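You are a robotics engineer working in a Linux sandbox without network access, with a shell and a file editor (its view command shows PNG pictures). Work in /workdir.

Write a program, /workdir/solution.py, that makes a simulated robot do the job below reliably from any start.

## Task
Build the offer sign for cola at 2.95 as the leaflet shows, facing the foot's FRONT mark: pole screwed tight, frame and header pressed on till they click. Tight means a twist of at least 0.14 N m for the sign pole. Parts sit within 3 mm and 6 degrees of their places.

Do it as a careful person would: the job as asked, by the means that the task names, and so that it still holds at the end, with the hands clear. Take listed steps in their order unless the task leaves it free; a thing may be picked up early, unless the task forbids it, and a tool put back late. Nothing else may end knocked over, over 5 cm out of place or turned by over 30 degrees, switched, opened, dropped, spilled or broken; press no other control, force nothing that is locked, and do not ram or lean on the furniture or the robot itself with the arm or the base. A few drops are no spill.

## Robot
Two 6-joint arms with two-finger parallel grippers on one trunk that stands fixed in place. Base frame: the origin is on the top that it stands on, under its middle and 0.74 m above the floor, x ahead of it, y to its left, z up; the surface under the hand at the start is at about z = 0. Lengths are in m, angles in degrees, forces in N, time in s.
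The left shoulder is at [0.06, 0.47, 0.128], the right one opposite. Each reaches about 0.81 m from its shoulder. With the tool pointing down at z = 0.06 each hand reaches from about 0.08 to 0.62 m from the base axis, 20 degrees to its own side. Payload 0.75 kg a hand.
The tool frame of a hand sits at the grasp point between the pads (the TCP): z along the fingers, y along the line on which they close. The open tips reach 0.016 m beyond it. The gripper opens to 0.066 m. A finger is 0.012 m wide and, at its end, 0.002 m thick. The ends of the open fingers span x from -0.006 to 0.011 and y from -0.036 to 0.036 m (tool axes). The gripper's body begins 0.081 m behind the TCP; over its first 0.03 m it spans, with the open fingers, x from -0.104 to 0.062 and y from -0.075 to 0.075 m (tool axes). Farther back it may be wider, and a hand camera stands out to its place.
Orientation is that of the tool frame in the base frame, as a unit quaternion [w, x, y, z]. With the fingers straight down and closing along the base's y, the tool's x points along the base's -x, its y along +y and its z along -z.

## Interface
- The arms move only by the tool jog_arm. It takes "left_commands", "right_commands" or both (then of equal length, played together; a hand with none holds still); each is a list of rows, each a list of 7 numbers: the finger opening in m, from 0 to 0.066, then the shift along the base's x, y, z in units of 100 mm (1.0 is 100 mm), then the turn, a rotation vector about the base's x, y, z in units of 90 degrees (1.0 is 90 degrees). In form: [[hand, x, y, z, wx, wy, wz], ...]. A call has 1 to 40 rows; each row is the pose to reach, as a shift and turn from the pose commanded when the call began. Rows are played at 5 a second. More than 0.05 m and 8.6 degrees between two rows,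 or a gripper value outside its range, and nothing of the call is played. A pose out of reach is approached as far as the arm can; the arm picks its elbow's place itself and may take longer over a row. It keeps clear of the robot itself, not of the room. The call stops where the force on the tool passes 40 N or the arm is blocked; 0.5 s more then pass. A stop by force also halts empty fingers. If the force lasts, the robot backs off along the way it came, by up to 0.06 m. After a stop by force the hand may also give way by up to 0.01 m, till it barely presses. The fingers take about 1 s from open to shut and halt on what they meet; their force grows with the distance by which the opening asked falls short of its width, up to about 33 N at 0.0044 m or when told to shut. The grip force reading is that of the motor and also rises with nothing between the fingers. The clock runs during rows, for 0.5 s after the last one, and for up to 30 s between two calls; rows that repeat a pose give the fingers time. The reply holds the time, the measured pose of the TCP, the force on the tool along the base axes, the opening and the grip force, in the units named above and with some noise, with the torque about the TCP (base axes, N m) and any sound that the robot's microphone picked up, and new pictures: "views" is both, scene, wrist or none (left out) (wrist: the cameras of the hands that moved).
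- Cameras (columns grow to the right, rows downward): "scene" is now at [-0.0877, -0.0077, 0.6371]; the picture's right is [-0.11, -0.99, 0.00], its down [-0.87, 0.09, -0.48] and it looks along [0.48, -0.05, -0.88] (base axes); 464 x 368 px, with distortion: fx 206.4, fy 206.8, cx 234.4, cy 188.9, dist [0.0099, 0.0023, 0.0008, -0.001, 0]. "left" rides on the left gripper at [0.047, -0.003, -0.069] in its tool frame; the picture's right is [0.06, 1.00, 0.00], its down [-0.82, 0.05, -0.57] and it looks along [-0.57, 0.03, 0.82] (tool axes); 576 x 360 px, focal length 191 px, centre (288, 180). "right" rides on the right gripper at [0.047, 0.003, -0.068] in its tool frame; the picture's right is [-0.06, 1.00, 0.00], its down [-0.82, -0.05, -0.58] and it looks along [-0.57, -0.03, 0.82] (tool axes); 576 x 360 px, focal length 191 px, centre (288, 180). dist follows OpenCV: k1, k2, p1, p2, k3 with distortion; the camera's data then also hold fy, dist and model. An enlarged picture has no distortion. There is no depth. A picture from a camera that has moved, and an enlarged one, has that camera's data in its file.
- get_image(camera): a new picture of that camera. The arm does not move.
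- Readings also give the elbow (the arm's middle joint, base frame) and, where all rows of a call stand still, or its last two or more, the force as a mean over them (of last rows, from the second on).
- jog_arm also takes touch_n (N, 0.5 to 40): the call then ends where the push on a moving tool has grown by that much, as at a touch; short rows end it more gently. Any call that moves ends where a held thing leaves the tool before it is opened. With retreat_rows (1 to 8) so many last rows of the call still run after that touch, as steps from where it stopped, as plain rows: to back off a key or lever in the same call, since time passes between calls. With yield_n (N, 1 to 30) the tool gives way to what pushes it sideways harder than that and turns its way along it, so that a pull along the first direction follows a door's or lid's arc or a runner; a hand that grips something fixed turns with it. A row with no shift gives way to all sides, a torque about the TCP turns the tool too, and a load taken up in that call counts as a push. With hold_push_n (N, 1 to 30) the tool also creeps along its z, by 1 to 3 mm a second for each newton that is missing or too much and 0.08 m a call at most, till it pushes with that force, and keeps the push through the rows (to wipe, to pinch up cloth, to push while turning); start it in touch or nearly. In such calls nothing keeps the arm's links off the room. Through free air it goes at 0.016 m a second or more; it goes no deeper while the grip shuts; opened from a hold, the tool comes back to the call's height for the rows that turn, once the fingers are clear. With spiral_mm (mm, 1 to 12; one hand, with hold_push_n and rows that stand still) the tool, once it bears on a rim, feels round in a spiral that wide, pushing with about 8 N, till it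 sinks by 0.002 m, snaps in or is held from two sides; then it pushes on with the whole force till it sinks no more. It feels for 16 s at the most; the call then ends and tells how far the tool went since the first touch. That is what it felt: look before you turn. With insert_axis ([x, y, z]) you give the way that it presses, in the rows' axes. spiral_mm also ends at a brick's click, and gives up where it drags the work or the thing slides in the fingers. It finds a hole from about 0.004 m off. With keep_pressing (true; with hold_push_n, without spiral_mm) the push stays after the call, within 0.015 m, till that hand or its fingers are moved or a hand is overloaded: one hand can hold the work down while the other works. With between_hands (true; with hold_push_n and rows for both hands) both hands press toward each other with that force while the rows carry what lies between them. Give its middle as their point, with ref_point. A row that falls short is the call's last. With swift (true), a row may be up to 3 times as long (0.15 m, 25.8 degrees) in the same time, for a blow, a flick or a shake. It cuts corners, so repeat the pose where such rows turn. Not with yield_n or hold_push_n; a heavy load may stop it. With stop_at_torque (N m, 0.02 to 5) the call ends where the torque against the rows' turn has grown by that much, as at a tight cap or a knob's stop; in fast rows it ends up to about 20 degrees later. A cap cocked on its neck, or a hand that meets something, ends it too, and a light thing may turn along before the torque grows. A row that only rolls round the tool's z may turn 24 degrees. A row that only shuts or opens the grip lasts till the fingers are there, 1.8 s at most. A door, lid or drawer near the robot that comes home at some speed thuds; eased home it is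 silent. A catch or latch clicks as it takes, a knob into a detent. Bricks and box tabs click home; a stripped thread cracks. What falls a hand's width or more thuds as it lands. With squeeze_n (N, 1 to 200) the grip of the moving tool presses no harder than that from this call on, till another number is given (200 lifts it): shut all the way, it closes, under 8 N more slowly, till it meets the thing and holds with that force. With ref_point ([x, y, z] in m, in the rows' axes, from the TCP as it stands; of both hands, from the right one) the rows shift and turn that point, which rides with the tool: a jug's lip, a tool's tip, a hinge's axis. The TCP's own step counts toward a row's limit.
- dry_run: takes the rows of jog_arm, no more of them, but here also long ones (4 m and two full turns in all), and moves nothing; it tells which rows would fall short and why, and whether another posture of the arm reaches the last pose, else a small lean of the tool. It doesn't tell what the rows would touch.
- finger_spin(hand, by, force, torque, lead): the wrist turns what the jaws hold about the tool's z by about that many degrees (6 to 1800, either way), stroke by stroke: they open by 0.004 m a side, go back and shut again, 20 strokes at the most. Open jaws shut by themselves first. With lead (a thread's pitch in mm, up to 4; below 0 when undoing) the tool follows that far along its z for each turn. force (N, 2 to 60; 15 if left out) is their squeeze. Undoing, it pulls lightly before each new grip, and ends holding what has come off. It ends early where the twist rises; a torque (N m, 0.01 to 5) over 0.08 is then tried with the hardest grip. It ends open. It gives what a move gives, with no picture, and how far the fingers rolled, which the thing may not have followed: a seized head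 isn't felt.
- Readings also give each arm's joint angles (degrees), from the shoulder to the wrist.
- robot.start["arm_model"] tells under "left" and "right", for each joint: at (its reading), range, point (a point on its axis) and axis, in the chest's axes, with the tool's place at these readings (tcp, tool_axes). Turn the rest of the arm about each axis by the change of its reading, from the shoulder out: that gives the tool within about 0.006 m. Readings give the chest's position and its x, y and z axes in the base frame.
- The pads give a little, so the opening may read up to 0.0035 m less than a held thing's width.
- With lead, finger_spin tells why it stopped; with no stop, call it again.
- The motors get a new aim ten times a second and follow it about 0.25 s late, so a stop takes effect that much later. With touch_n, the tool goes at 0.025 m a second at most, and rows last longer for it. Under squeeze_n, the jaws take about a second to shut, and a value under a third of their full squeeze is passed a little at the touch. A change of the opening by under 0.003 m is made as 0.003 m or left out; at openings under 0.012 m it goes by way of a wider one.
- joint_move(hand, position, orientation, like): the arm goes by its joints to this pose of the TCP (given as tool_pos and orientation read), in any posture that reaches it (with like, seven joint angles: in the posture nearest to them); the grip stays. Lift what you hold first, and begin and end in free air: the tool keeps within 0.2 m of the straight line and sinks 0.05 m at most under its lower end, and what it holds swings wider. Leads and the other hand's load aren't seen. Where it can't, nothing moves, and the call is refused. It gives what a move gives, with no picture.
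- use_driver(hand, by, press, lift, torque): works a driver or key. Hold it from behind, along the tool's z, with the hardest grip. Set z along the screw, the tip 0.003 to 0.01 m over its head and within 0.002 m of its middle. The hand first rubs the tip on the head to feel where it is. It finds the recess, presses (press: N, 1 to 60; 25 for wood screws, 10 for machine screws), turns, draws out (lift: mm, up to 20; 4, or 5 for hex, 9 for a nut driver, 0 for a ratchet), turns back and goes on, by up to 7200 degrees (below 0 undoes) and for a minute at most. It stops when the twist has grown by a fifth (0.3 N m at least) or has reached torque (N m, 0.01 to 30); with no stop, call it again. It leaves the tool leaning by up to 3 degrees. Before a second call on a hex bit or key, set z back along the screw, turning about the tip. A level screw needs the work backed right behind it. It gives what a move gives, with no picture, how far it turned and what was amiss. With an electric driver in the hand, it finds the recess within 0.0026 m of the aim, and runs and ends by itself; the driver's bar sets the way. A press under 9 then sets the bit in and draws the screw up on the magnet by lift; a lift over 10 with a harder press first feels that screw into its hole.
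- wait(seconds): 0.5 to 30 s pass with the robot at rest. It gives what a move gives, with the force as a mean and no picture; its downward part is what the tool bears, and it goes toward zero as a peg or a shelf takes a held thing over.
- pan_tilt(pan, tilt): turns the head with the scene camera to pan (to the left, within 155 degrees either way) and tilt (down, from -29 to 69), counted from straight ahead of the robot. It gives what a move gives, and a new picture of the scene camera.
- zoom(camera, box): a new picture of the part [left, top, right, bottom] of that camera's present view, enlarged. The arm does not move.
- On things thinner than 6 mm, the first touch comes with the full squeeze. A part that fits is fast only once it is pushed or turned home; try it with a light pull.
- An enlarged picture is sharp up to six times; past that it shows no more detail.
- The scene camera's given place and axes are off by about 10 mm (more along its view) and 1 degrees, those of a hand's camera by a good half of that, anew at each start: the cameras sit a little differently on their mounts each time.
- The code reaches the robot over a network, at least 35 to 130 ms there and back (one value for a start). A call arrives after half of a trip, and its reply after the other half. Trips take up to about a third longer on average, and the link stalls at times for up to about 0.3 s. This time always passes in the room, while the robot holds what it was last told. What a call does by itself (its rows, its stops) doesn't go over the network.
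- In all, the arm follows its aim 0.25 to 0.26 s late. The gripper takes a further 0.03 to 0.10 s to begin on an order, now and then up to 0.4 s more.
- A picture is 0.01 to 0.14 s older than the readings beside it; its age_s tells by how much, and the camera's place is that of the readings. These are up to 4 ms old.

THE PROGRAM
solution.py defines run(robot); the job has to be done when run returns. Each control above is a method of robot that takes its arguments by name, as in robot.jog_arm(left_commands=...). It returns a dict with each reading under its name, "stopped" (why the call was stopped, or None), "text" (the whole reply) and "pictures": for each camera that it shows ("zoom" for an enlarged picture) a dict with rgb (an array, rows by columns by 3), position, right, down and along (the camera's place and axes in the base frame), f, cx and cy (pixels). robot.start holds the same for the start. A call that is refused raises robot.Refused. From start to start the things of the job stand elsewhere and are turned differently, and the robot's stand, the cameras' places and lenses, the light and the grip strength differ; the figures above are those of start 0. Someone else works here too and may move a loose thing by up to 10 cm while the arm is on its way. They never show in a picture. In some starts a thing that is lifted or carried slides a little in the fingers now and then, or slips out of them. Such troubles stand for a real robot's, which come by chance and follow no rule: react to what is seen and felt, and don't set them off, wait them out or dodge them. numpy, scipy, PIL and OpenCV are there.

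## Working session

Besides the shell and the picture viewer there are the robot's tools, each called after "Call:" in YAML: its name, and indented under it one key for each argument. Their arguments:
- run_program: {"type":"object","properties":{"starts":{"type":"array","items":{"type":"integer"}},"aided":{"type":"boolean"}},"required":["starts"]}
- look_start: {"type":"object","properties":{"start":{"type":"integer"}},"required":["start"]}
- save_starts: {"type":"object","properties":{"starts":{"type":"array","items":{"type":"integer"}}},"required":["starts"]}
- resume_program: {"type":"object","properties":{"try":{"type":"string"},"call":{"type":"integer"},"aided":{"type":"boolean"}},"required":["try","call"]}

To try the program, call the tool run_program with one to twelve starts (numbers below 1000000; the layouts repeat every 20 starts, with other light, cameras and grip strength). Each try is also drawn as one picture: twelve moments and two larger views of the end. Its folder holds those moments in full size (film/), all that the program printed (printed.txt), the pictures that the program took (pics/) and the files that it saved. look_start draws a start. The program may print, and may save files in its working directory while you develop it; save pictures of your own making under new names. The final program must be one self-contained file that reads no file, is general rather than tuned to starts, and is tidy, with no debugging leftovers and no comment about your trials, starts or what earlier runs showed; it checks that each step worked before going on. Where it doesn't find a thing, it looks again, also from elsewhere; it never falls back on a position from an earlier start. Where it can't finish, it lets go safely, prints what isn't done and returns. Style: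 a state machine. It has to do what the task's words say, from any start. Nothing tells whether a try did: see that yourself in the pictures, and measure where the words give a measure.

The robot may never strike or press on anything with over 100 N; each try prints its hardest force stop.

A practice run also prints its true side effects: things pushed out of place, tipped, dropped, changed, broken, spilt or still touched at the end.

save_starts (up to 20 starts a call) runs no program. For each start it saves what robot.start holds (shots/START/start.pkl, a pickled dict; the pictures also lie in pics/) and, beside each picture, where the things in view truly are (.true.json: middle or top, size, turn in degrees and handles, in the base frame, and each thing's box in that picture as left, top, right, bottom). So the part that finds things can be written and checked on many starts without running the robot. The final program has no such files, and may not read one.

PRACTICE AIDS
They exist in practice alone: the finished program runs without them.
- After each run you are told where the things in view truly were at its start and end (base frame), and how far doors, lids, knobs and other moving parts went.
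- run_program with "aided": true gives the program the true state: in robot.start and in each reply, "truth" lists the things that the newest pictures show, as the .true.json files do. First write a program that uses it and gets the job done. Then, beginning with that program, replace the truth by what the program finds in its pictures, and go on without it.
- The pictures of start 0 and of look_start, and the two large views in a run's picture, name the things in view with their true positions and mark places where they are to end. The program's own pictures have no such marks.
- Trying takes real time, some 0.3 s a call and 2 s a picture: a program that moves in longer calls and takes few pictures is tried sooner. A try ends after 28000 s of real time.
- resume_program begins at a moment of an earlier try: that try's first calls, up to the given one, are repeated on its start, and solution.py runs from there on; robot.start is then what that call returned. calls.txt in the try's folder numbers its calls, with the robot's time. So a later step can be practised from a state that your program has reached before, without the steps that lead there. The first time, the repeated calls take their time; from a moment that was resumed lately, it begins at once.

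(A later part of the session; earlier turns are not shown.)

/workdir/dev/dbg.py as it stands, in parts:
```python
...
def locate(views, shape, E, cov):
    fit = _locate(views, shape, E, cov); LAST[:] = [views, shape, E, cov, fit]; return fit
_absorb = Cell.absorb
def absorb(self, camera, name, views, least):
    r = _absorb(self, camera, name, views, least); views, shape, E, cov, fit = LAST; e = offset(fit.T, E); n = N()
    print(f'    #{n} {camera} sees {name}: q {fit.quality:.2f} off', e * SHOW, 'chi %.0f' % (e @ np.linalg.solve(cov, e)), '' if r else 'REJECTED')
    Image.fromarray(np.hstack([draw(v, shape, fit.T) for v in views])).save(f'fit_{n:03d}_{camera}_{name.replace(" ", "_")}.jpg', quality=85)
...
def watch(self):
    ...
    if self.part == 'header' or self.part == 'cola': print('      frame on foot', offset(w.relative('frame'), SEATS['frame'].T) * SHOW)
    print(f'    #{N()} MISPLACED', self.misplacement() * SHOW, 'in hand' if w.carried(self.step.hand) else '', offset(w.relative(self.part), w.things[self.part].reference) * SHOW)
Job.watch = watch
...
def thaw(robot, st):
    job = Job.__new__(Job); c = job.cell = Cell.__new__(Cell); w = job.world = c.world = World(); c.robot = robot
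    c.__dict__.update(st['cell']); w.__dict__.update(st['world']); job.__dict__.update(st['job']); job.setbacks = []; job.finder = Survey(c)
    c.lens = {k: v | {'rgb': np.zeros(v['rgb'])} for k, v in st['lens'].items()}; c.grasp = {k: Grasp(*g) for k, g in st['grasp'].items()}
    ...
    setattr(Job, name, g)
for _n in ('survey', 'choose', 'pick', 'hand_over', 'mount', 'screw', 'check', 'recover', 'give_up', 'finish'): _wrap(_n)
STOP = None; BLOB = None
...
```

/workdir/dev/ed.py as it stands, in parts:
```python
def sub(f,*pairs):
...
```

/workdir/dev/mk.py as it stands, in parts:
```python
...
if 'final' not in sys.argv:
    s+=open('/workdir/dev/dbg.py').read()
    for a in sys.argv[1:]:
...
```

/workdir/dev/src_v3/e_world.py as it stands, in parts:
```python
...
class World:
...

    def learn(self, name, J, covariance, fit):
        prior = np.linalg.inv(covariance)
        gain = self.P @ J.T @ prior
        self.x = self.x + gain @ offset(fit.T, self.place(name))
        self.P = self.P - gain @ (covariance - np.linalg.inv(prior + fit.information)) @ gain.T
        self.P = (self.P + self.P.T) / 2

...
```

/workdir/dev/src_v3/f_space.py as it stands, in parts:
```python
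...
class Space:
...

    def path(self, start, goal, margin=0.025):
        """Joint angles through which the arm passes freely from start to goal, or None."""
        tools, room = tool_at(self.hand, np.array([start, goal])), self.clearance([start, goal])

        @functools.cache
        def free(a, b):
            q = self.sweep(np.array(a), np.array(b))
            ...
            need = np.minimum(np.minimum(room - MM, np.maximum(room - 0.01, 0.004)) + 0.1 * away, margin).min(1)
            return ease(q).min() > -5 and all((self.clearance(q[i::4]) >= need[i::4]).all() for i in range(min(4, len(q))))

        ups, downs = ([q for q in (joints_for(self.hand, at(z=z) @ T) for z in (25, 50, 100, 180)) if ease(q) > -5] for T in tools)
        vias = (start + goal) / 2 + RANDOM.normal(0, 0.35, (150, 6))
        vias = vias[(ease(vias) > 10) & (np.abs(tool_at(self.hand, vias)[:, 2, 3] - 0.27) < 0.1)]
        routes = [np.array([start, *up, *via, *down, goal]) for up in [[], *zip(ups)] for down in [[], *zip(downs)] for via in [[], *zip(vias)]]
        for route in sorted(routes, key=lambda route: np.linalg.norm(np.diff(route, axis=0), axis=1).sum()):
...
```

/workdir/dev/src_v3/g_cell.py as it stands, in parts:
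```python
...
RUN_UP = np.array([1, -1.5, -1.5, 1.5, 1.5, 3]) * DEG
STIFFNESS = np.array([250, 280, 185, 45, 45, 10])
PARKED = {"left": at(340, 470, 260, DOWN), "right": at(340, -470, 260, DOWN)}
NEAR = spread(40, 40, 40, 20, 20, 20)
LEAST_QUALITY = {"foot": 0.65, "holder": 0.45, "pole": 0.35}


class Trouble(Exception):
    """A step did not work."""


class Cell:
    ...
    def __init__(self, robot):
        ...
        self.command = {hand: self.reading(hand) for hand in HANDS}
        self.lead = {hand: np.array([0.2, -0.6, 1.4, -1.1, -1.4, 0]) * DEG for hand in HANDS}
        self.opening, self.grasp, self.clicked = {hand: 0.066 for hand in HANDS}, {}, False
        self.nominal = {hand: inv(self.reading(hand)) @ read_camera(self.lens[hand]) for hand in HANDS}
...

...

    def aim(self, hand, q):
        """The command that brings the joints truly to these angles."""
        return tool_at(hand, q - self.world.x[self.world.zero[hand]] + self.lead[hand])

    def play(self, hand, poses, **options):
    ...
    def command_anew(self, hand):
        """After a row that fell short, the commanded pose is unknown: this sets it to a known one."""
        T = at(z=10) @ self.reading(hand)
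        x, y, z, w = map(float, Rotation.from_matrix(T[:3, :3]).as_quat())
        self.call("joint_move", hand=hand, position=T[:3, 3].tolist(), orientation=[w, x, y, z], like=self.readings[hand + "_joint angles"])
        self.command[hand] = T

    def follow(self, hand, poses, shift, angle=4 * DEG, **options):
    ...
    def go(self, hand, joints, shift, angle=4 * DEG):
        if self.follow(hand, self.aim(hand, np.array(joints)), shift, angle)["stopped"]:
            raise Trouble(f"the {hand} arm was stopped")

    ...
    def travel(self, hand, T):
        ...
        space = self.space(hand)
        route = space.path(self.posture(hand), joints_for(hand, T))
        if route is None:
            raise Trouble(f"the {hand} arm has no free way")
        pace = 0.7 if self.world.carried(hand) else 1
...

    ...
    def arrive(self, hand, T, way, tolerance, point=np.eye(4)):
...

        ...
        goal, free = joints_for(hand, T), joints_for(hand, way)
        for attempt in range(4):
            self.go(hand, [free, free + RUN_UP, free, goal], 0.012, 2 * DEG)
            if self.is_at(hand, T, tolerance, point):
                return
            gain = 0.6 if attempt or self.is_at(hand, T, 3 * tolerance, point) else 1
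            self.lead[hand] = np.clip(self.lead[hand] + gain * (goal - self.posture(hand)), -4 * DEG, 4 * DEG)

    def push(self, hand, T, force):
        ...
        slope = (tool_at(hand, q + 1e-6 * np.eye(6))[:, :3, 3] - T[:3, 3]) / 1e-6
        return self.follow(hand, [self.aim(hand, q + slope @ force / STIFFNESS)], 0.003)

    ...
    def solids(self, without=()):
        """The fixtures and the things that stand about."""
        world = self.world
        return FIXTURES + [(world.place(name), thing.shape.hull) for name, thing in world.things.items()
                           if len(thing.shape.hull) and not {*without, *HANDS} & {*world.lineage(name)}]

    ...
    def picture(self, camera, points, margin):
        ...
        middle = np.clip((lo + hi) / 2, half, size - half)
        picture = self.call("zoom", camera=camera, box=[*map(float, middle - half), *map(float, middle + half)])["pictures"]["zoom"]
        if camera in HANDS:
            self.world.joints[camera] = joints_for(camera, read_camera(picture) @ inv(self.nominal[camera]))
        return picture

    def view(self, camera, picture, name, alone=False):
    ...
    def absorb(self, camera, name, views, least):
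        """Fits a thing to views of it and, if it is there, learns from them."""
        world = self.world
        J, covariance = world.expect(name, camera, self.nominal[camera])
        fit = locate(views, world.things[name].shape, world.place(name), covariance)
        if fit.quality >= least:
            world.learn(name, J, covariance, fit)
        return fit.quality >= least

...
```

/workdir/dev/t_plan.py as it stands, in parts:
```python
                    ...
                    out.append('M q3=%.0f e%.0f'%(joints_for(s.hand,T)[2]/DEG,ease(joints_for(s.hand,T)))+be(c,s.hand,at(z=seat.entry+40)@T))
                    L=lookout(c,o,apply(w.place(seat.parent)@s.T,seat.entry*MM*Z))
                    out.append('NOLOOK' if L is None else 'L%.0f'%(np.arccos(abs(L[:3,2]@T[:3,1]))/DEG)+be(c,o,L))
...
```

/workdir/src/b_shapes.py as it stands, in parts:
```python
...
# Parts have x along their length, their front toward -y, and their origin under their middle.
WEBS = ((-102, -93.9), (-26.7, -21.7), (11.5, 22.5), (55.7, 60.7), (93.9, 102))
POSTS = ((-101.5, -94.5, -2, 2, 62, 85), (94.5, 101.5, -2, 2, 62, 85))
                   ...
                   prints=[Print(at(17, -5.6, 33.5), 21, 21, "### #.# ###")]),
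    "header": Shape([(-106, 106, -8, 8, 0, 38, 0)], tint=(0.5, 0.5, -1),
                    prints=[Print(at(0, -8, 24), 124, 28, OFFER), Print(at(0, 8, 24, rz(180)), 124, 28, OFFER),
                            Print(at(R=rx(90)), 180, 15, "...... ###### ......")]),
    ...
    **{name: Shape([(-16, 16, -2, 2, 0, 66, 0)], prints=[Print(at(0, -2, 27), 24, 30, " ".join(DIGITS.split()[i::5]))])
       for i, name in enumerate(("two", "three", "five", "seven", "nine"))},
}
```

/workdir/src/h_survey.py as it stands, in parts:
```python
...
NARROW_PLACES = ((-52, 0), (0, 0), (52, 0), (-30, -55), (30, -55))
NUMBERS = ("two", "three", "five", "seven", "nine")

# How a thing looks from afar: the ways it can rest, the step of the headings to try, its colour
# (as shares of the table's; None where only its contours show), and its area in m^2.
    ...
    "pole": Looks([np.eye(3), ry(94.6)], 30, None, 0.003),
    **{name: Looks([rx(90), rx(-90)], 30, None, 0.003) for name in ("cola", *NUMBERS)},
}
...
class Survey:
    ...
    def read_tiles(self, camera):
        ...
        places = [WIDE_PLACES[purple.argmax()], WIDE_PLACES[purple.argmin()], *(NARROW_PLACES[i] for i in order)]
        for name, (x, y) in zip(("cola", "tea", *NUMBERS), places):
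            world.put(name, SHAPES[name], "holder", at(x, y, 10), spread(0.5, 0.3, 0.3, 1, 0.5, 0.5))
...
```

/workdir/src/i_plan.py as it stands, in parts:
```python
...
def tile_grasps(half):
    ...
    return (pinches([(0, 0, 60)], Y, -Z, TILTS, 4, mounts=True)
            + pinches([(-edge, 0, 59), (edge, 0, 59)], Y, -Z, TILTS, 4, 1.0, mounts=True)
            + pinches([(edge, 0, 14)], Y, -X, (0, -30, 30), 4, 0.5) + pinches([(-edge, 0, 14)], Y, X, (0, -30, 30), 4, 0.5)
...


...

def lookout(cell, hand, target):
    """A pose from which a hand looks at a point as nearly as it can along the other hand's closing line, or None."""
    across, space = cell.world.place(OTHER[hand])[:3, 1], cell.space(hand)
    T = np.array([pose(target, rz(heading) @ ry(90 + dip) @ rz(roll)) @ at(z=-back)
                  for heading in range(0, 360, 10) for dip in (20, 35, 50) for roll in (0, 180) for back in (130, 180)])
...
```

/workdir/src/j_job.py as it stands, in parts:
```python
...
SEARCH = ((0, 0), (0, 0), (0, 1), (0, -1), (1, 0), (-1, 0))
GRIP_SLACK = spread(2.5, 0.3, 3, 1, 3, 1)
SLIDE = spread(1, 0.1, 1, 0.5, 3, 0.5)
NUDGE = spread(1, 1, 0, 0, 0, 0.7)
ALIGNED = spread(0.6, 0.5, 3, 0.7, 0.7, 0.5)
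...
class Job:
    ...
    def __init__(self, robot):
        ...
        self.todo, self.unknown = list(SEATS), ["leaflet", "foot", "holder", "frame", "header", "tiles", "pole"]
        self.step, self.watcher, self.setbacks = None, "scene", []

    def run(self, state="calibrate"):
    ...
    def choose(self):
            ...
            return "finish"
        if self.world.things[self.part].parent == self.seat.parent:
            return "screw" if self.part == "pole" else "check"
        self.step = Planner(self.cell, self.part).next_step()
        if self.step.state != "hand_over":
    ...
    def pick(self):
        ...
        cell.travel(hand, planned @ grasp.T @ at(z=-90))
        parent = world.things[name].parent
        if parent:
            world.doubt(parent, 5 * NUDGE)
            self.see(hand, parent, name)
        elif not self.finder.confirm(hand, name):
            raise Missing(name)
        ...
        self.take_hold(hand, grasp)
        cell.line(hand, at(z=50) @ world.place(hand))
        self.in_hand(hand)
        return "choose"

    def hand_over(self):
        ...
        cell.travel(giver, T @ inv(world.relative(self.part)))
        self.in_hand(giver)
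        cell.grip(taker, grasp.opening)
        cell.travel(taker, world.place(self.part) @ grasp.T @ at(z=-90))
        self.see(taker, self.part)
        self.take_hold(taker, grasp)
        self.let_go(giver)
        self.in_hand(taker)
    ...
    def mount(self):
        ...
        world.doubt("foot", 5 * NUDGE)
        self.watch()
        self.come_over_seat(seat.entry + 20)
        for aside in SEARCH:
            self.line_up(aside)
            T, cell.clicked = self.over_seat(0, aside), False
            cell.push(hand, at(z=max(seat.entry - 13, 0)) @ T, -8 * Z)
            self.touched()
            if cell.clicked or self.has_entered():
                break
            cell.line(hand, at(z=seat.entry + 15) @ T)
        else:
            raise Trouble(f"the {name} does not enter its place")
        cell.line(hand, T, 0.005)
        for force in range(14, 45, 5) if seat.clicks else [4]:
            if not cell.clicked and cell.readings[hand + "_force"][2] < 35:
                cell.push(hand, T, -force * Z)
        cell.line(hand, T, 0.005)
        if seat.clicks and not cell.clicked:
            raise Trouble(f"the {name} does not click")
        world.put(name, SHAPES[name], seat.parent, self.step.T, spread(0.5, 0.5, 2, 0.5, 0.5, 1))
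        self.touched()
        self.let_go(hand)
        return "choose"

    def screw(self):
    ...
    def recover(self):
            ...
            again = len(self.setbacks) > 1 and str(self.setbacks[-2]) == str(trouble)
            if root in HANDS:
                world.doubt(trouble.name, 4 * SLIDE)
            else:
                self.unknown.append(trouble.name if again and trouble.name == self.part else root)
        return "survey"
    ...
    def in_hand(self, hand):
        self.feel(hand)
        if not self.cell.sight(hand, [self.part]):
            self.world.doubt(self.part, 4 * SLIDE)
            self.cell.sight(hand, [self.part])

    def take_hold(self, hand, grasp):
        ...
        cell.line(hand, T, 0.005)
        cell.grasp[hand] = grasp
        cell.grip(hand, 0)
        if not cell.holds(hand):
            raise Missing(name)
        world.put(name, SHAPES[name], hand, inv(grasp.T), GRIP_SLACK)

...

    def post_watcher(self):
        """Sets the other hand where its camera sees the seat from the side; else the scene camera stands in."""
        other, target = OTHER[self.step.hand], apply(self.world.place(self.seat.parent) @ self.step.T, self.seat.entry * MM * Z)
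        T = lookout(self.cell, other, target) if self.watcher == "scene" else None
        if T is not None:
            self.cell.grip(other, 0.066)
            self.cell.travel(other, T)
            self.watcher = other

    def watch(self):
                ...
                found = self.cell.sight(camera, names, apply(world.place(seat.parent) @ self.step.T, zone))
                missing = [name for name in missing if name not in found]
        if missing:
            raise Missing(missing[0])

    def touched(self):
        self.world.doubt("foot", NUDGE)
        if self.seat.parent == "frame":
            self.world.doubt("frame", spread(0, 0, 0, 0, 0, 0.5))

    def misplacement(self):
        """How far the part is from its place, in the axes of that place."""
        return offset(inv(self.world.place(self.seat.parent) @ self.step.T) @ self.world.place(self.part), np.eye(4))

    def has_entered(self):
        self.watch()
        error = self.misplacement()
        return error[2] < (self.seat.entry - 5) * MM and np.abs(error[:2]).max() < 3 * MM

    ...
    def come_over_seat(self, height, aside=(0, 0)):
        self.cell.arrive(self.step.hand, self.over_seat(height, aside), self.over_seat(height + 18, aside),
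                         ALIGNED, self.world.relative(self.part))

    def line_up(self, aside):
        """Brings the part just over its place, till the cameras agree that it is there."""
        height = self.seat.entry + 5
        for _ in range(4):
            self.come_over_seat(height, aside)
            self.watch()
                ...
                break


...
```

```bash
cd /workdir && cp -r src dev/src_v4 && cat > /tmp/e.py <<'EOF'
exec(open('/workdir/dev/ed.py').read())
sub('src/b_shapes.py',
 ('''    "header": Shape([(-106, 106, -8, 8, 0, 38, 0)], tint=(0.5, 0.5, -1),
''','''    "header": Shape([(-106, 106, -8, 8, 0, 12, 0), (-106, 106, -8, 8, 8, 38, 1.8)], tint=(0.5, 0.5, -1), hull=[(-106, 106, -8, 8, 0, 38)],
'''),
 ('''       for i, name in enumerate(("two", "three", "five", "seven", "nine"))},
}
''','''       for i, name in enumerate(NUMBERS)},
}
'''),
 ('''WEBS = (''','''NUMBERS = ("two", "three", "five", "seven", "nine")
TILES = ("cola", "tea", *NUMBERS)
WEBS = ('''))
sub('src/h_survey.py',
 ('''NUMBERS = ("two", "three", "five", "seven", "nine")
''',''),
 ('zip(("cola", "tea", *NUMBERS), places)','zip(TILES, places)'),
 ('for name in ("cola", *NUMBERS)},','for name in TILES},'))
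sub('src/e_world.py',
 ('''    def learn(self, name, J, covariance, fit):
        prior = np.linalg.inv(covariance)
        gain = self.P @ J.T @ prior
        self.x = self.x + gain @ offset(fit.T, self.place(name))
        self.P = self.P - gain @ (covariance - np.linalg.inv(prior + fit.information)) @ gain.T
''','''    def learn(self, name, J, covariance, fit, blur):
        """Takes in a fit that was made under this covariance; blur is the covariance of the fit's own errors."""
        prior, soften = np.linalg.inv(covariance), np.linalg.inv(np.eye(6) + fit.information @ blur)
        posterior, gain = np.linalg.inv(prior + soften @ fit.information), self.P @ J.T @ prior
        self.x = self.x + gain @ posterior @ soften @ (prior + fit.information) @ offset(fit.T, self.place(name))
        self.P = self.P - gain @ (covariance - posterior) @ gain.T
'''))
sub('src/f_space.py',
 ('''    def path(self, start, goal, margin=0.025):
''','''    def exits(self, q):
        """Postures by way of which the arm may leave or reach this one: lifted, drawn back or folded."""
        T = tool_at(self.hand, q)
        lifted = joints_for(self.hand, [at(z=z) @ T for z in (25, 50, 100, 180)] + [T @ at(z=-50)])
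        return [exit_ for exit_ in (*lifted, np.r_[q[0], -25 * DEG, 95 * DEG, q[3:]]) if ease(exit_) > -5]

    def path(self, start, goal, margin=0.025):
'''),
 ('''self.clearance([start, goal])

''','''self.clearance([start, goal])
        least_ease = min(-5, ease(start) - 1, ease(goal) - 1)

'''),
 ('''ease(q).min() > -5 and all((self.clearance(q[i::4]) >= need[i::4]).all() for i in range(min(4, len(q))))

        ups, downs = ([q for q in (joints_for(self.hand, at(z=z) @ T) for z in (25, 50, 100, 180)) if ease(q) > -5] for T in tools)
''','''ease(q).min() > least_ease and all((self.clearance(q[i::6]) >= need[i::6]).all() for i in (0, 3, 1, 4, 2, 5) if i < len(q))

        ups, downs = self.exits(start), self.exits(goal)
'''),
 ('''[:, 2, 3] - 0.27) < 0.1)]
''','''[:, 2, 3] - 0.29) < 0.1)]
        vias = [q for q in vias[:30] if self.clearance(q)[0] > margin]
'''))
sub('src/g_cell.py',
 ('''STIFFNESS =''','''FRICTION = np.array([0.25, 0.65, 0.65, 0.15, 0.3, 0.4]) * DEG
STIFFNESS ='''),
 ('''LEAST_QUALITY =''','''SLIP = spread(7, 0.1, 7, 0.3, 10, 0.3)
LEAST_QUALITY ='''),
 ('''class Trouble(Exception):
''','''def blur(name, shape, T, eye):
    """The errors that a fit is prone to: along the line of sight, and in the plane of a flat part that is seen edge on."""
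    sight = apply(T, shape.corners.mean(0)) - eye
    errors = [np.r_[0.005 * sight, 0, 0, 0]]
    if name in (*TILES, "frame", "header") and abs(unit(sight) @ T[:3, 1]) < 0.25:
        shift, angle = (8 * MM, 8 * DEG) if name in TILES else (2 * MM, 1.5 * DEG)
        errors += [np.r_[shift * T[:3, 0], 0, 0, 0], np.r_[shift * T[:3, 2], 0, 0, 0], np.r_[0, 0, 0, angle * T[:3, 1]]]
    return np.transpose(errors) @ errors


class Trouble(Exception):
'''),
 ('''        self.lead = {hand: np.array([0.2, -0.6, 1.4, -1.1, -1.4, 0]) * DEG for hand in HANDS}
''','''        self.lead = {hand: np.array([0.3, -0.9, 0.5, 0, -1, 0.6]) * DEG for hand in HANDS}
        self.drag = {hand: np.zeros(6) for hand in HANDS}
'''),
 ('''    def aim(self, hand, q):
        """The command that brings the joints truly to these angles."""
        return tool_at(hand, q - self.world.x[self.world.zero[hand]] + self.lead[hand])
''','''    def aims(self, hand, joints):
        """The commands that take the joints truly through these angles, against their sag and friction."""
        commands = []
        for before, q in zip([self.posture(hand), *joints], joints):
            self.drag[hand] = np.clip(self.drag[hand] + q - before, -FRICTION, FRICTION)
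            commands.append(tool_at(hand, q - self.world.x[self.world.zero[hand]] + self.lead[hand] + self.drag[hand]))
        return commands
'''),
 ('''        T = at(z=10) @ self.reading(hand)
        x, y, z, w = map(float, Rotation.from_matrix(T[:3, :3]).as_quat())
        self.call("joint_move", hand=hand, position=T[:3, 3].tolist(), orientation=[w, x, y, z], like=self.readings[hand + "_joint angles"])
        self.command[hand] = T
''','''        T = self.command[hand] = at(z=10) @ self.reading(hand)
        x, y, z, w = map(float, Rotation.from_matrix(T[:3, :3]).as_quat())
        self.call("joint_move", hand=hand, position=T[:3, 3].tolist(), orientation=[w, x, y, z], like=self.readings[hand + "_joint angles"])
'''),
 ('self.aim(hand, np.array(joints)), shift','self.aims(hand, joints), shift'),
 ('''        route = space.path(self.posture(hand), joints_for(hand, T))
        if route is None:
''','''        routes = (space.path(self.posture(hand), joints_for(hand, T), margin) for margin in (0.025, 0.025, 0.015))
        route = next((route for route in routes if route is not None), None)
        if route is None:
'''),
 ('''        for attempt in range(4):
            self.go(hand, [free, free + RUN_UP, free, goal], 0.012, 2 * DEG)
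            if self.is_at(hand, T, tolerance, point):
                return
            gain = 0.6 if attempt or self.is_at(hand, T, 3 * tolerance, point) else 1
            self.lead[hand] = np.clip(self.lead[hand] + gain * (goal - self.posture(hand)), -4 * DEG, 4 * DEG)
''','''        if ease(goal) < -3:
            raise Trouble(f"the {hand} arm does not reach")
        for attempt in range(7):
            self.go(hand, [free, free + RUN_UP, free, goal], 0.012, 2 * DEG)
            if self.is_at(hand, T, tolerance, point):
                return
            if attempt > 1 and not self.is_at(hand, T, 10 * tolerance, point):
                raise Trouble(f"the {hand} arm is held back")
            gain = 0.4 if attempt > 1 or self.is_at(hand, T, 3 * tolerance, point) else 0.9
            self.lead[hand] = np.clip(self.lead[hand] + gain * (goal - self.posture(hand)), -5 * DEG, 5 * DEG)
'''),
 ('[self.aim(hand, q + slope @ force / STIFFNESS)], 0.003)','self.aims(hand, [q + slope @ force / STIFFNESS]), 0.003)'),
 ('''        picture = self.call("zoom", camera=camera, box=[*map(float, middle - half), *map(float, middle + half)])["pictures"]["zoom"]
        if camera in HANDS:
            self.world.joints[camera] = joints_for(camera, read_camera(picture) @ inv(self.nominal[camera]))
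        return picture
''','''        return self.call("zoom", camera=camera, box=[*map(float, middle - half), *map(float, middle + half)])["pictures"]["zoom"]
'''),
 ('''        world = self.world
        doubt = max(''','''        world = self.world
        self.call("wait", seconds=0.5)
        doubt = max('''),
 ('''        """Fits a thing to views of it and, if it is there, learns from them."""
        world = self.world
        J, covariance = world.expect(name, camera, self.nominal[camera])
        fit = locate(views, world.things[name].shape, world.place(name), covariance)
        if fit.quality >= least:
            world.learn(name, J, covariance, fit)
''','''        """Fits a thing to views of it and, if it is there, learns from them. A held part may have slid far."""
        world, thing = self.world, self.world.things[name]
        J, covariance = world.expect(name, camera, self.nominal[camera])
        fit = locate(views, thing.shape, world.place(name), covariance)
        if fit.quality < 0.7 and name in SHAPES and thing.parent in HANDS and not (name in TILES and camera == thing.parent):
            wider = covariance + J[:, thing.index] * SLIP ** 2 @ J[:, thing.index].T
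            slid = locate(views, thing.shape, world.place(name), wider)
            if slid.quality > max(fit.quality + 0.1, least):
                world.doubt(name, SLIP)
                fit, covariance = slid, wider
        if fit.quality >= least:
            world.learn(name, J, covariance, fit, blur(name, thing.shape, fit.T, views[0].T[:3, 3]))
'''))
sub('src/i_plan.py',
 ('''def lookout(cell, hand, target):
    """A pose from which a hand looks at a point as nearly as it can along the other hand's closing line, or None."""
    across, space = cell.world.place(OTHER[hand])[:3, 1], cell.space(hand)
''','''def lookout(cell, hand, target, across):
    """A pose from which a hand looks at a point as nearly as it can along a line, or None."""
    space = cell.space(hand)
'''),
 ('''(edge, 0, 59)], Y, -Z, TILTS, 4, 1.0, mounts=True)''','''(edge, 0, 59)], Y, -Z, TILTS, 4, edge / 10, mounts=True)'''))
sub('src/j_job.py',
 ('''GRIP_SLACK = spread(2.5, 0.3, 3, 1, 3, 1)
SLIDE = spread(1, 0.1, 1, 0.5, 3, 0.5)
''','''GRIP_SLACK = spread(2.5, 0.3, 3, 0.6, 3, 0.6)
SLIDE = spread(1, 0.05, 1, 0.15, 2, 0.15)
'''),
 ('''        self.step, self.watcher, self.setbacks = None, "scene", []
''','''        self.step, self.watcher, self.setbacks, self.amiss = None, "scene", [], False
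'''),
 ('''        if self.world.things[self.part].parent == self.seat.parent:
            return "screw" if self.part == "pole" else "check"
''','''        if self.is_on() and self.part == "pole":
            return "screw"
        if self.is_on() and not self.amiss:
            return "check"
'''),
 ('''        parent = world.things[name].parent
        if parent:
            world.doubt(parent, 5 * NUDGE)
            self.see(hand, parent, name)
''','''        root, stuck = world.lineage(name)[-1], self.is_on() and self.seat.clicks
        if root != name:
            world.doubt(root, 5 * NUDGE)
            self.see(hand, root, name)
'''),
 ('''        cell.line(hand, at(z=50) @ world.place(hand))
        self.in_hand(hand)
''','''        if stuck:
            self.step, cell.clicked = self.step._replace(T=self.seat.T), True
            return "press"
        cell.line(hand, at(z=55) @ world.place(hand))
        self.in_hand(hand)
'''),
 ('''        self.in_hand(giver)
        cell.grip(taker, grasp.opening)
''','''        self.in_hand(giver)
        if self.part in TILES:
            tile = world.place(self.part)
            self.see(self.look_out(taker, apply(tile, 33 * MM * Z), tile[:3, 1]), self.part)
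        cell.grip(taker, grasp.opening)
'''),
 ('''            cell.push(hand, at(z=max(seat.entry - 13, 0)) @ T, -8 * Z)
            self.touched()
            if cell.clicked or self.has_entered():
                break
            cell.line(hand, at(z=seat.entry + 15) @ T)
        else:
            raise Trouble(f"the {name} does not enter its place")
        cell.line(hand, T, 0.005)
        for force in range(14, 45, 5) if seat.clicks else [4]:
            if not cell.clicked and cell.readings[hand + "_force"][2] < 35:
                cell.push(hand, T, -force * Z)
        cell.line(hand, T, 0.005)
        if seat.clicks and not cell.clicked:
            raise Trouble(f"the {name} does not click")
        world.put(name, SHAPES[name], seat.parent, self.step.T, spread(0.5, 0.5, 2, 0.5, 0.5, 1))
        self.touched()
        self.let_go(hand)
        return "choose"
''','''            cell.push(hand, at(z=max(seat.entry - 11, 0)) @ T, -6 * seat.clicks * Z)
            self.touched()
            if cell.clicked or self.has_entered():
                return "press"
            cell.line(hand, at(z=seat.entry + 15) @ T)
        raise Trouble(f"the {name} does not enter its place")

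    def press(self):
        """Takes the part to the bottom of its seat, presses it home, squares it and lets go."""
        cell, world, name, seat, hand = self.cell, self.world, self.part, self.seat, self.step.hand
        T, square = self.over_seat(0), self.home() @ inv(world.relative(name))
        if not cell.clicked:
            cell.line(hand, T, 0.005)
        for force in range(12, 48, 5) if seat.clicks else [3]:
            if not cell.clicked and cell.readings[hand + "_force"][2] < 35:
                cell.push(hand, T, -force * Z)
        if seat.clicks and not cell.clicked:
            raise Trouble(f"the {name} does not click")
        world.put(name, SHAPES[name], seat.parent, self.step.T, spread(0.5, 0.5, 2, 0.5, 0.5, 1))
        self.touched(3 if self.amiss else 1)
        self.amiss = False
        cell.line(hand, square, 0.005)
        self.let_go(hand)
        return "choose"
'''),
 ('''        self.watch()
        if (np.abs(self.misplacement()) > spread(2.5, 2.5, 2, 4, 4, 4)).any():
''','''        self.watch()
        self.amiss = (np.abs(self.misplacement(self.home())) > spread(2.5, 2.5, 2, 4, 4, 4)).any()
        if self.amiss:
'''),
 ('''            if root in HANDS:
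                world.doubt(trouble.name, 4 * SLIDE)
            else:
''','''            if world.lineage("frame")[-1:] == ["foot"]:
                self.touched(10)
            if root in HANDS:
                world.doubt(trouble.name, SLIP)
            else:
'''),
 ('''        self.feel(hand)
        if not self.cell.sight(hand, [self.part]):
            self.world.doubt(self.part, 4 * SLIDE)
            self.cell.sight(hand, [self.part])
''','''        self.feel(hand)
        self.cell.sight(hand, [self.part])
'''),
 ('''        cell.grasp[hand] = grasp
        cell.grip(hand, 0)
''','''        cell.grasp[hand] = grasp
        aside = offset(inv(world.place(hand)) @ T, np.eye(4)) * [1, 0, 1, 0, 1, 0]
        cell.grip(hand, 0)
'''),
 ('hand, inv(grasp.T), GRIP_SLACK)','hand, moved(np.eye(4), aside) @ inv(grasp.T), GRIP_SLACK)'),
 ('''    def post_watcher(self):
        """Sets the other hand where its camera sees the seat from the side; else the scene camera stands in."""
        other, target = OTHER[self.step.hand], apply(self.world.place(self.seat.parent) @ self.step.T, self.seat.entry * MM * Z)
        T = lookout(self.cell, other, target) if self.watcher == "scene" else None
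        if T is not None:
            self.cell.grip(other, 0.066)
            self.cell.travel(other, T)
            self.watcher = other
''','''    def look_out(self, hand, target, across):
        """Sets a hand where it sees a point along a line, and gives its camera; else the scene camera stands in."""
        self.cell.grip(hand, 0.066)
        T = lookout(self.cell, hand, target, across)
        if T is None:
            return "scene"
        self.cell.travel(hand, T)
        return hand

    def post_watcher(self):
        """Has the other hand look at the seat from the side."""
        if self.watcher == "scene":
            T, hand = self.world.place(self.seat.parent) @ self.step.T, self.step.hand
            across = self.world.place(hand)[:3, 1] if self.part == "pole" else T[:3, 1]
            self.watcher = self.look_out(OTHER[hand], apply(T, self.seat.entry * MM * Z), across)
'''),
 ('''                missing = [name for name in missing if name not in found]
''','''                missing = [name for name in missing if name not in found or (name in TILES and camera == hand)]
'''),
 ('''    def touched(self):
        self.world.doubt("foot", NUDGE)
        if self.seat.parent == "frame":
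            self.world.doubt("frame", spread(0, 0, 0, 0, 0, 0.5))

    def misplacement(self):
        """How far the part is from its place, in the axes of that place."""
        return offset(inv(self.world.place(self.seat.parent) @ self.step.T) @ self.world.place(self.part), np.eye(4))

    def has_entered(self):
        self.watch()
        error = self.misplacement()
''','''    def touched(self, hardness=1):
        """The foot may have shifted, and the frame turned on the pole."""
        self.world.doubt("foot", NUDGE)
        if "frame" in self.world.riders("foot"):
            self.world.doubt("frame", hardness * spread(0, 0, 0, 0, 0, 0.7))

    def is_on(self):
        return self.world.things[self.part].parent == self.seat.parent

    def home(self):
        """Where the part belongs. The header goes by the foot, so that it brings the frame square."""
        parent = self.world.place("foot") @ SEATS["frame"].T if self.part == "header" else self.world.place(self.seat.parent)
        return parent @ self.step.T

    def misplacement(self, T):
        """How far the part is from a pose, in the axes of that pose."""
        return offset(inv(T) @ self.world.place(self.part), np.eye(4))

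    def has_entered(self):
        self.watch()
        error = self.misplacement(self.world.place(self.seat.parent) @ self.step.T)
'''),
 ('''        self.cell.arrive(self.step.hand, self.over_seat(height, aside), self.over_seat(height + 18, aside),
                         ALIGNED, self.world.relative(self.part))
''','''        cell, hand = self.cell, self.step.hand
        if rate(cell, hand, [self.over_seat(0)], cell.width(hand), cell.solids()) == np.inf:
            raise Trouble(f"the {self.part} cannot be put in as it is held")
        cell.arrive(hand, self.over_seat(height, aside), self.over_seat(height + 18, aside), ALIGNED, self.world.relative(self.part))
'''),
 ('''        height = self.seat.entry + 5
        for _ in range(4):
            self.come_over_seat(height, aside)
            self.watch()
            if self.cell.is_at(self.step.hand, self.over_seat(height, aside), 1.3 * ALIGNED, self.world.relative(self.part)):
                break
''','''        height = self.seat.entry + 7
        self.come_over_seat(height, aside)
        for _ in range(4):
            self.watch()
            near = self.cell.is_at(self.step.hand, self.over_seat(height, aside), 3 * ALIGNED, self.world.relative(self.part))
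            self.come_over_seat(height, aside)
            if near:
                break
'''))
sub('src/j_job.py',('''            if world.lineage("frame")[-1:] == ["foot"]:
                self.touched(10)
''','''            if root == "foot":
                self.touched(10)
'''))
sub('dev/dbg.py',
 ("self.misplacement() * SHOW","self.misplacement(w.place(self.seat.parent) @ self.step.T) * SHOW"),
 ("'mount', 'screw', 'check', 'recover'","'mount', 'press', 'screw', 'check', 'recover'"),
 ("LAST[:] = [views, shape, E, cov, fit]; return fit","LAST.append([views, shape, E, cov, fit]); del LAST[:-2]; return fit"),
 ("    r = _absorb(self, camera, name, views, least); views, shape, E, cov, fit = LAST; e",
  "    LAST.clear(); r = _absorb(self, camera, name, views, least); slid = len(LAST) > 1 and LAST[1][4].quality > max(LAST[0][4].quality + .1, least)\n    views, shape, E, cov, fit = LAST[int(slid)]; e"),
 ("'' if r else 'REJECTED')","('SLID from q %.2f' % LAST[0][4].quality if slid else '') if r else 'REJECTED')"),
 ("job.setbacks = []; job.finder","job.setbacks = []; job.__dict__.setdefault('amiss', False); c.__dict__.setdefault('drag', {h: np.zeros(6) for h in HANDS}); job.finder"))
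EOF
python3 /tmp/e.py && python3 dev/mk.py && sed -i 's/L=lookout(c,o,apply(w.place(seat.parent)@s.T,seat.entry\*MM\*Z))/L=lookout(c,o,apply(w.place(seat.parent)@s.T,seat.entry*MM*Z),T[:3,1])/' dev/t_plan.py && export OMP_NUM_THREADS=1 OPENBLAS_NUM_THREADS=1 && time timeout 500 python3 dev/t_plan.py 10 16 2
```

```text
== 10 pole l 0,0,9/105 HO r 0,0,44/0 M q3=86 e34 L37; frame l -65,14,9/90 HO r 0,0,14/0 M q3=82 e45 L26; cola r 0,0,60/0 M q3=90 e13 L42; two r 0,0,60/15 M q3=91 e15 L26; nine r 0,0,60/15 M q3=79 e12 L21; five r 0,0,60/15 HO l 9,0,14/90 HO r 0,0,60/30 M q3=84 e43 L20; header l 0,0,27/15 M q3=68 e42 L21
== 16 pole l 0,0,44/0 M q3=95 e48 L35; frame l -65,14,9/90 HO r 0,0,14/10 M q3=49 e23 L24; cola r -26,0,59/15 HO l 26,0,59/45 M q3=101 e55 L21; two l -9,0,59/45 HO r 9,0,14/90 HO l 0,0,60/0 M q3=83 e40 L21; nine l 0,0,60/30 M q3=78 e26 L26; five l 0,0,60/30 M q3=84 e29 L26; header l 65,3,19/90 HO r -60,0,11/180 HO l 0,0,27/15 M q3=86 e43 L26
== 2 pole l 0,0,9/90 HO r 0,0,44/30 M q3=97 e24 L29; frame l 0,0,14/0 M q3=93 e52 L29; cola r 0,0,60/15 M q3=88 e56 L43; two r 0,0,60/15 M q3=71 e45 L29; nine r 0,0,60/30 M q3=76 e44 L46; five r 0,0,60/30 M q3=63 e37 L37; header l 0,0,27/15 M q3=95 e55 L29
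real	2m16.207s
user	2m9.357s
sys	0m4.342s
```

```bash
cd /workdir && sed -i 's/(-106, 106, -8, 8, 0, 12, 0), (-106, 106, -8, 8, 8, 38, 1.8)/(-106, 106, -8, 8, 0, 9, 0), (-106, 106, -8, 8, 7, 38, 1.8)/' src/b_shapes.py && python3 dev/mk.py && rm -rf runs/019_* runs/00* && df -h /workdir | tail -1
```

```text
/dev/vda        252G  6.3G   75G   8% /
```

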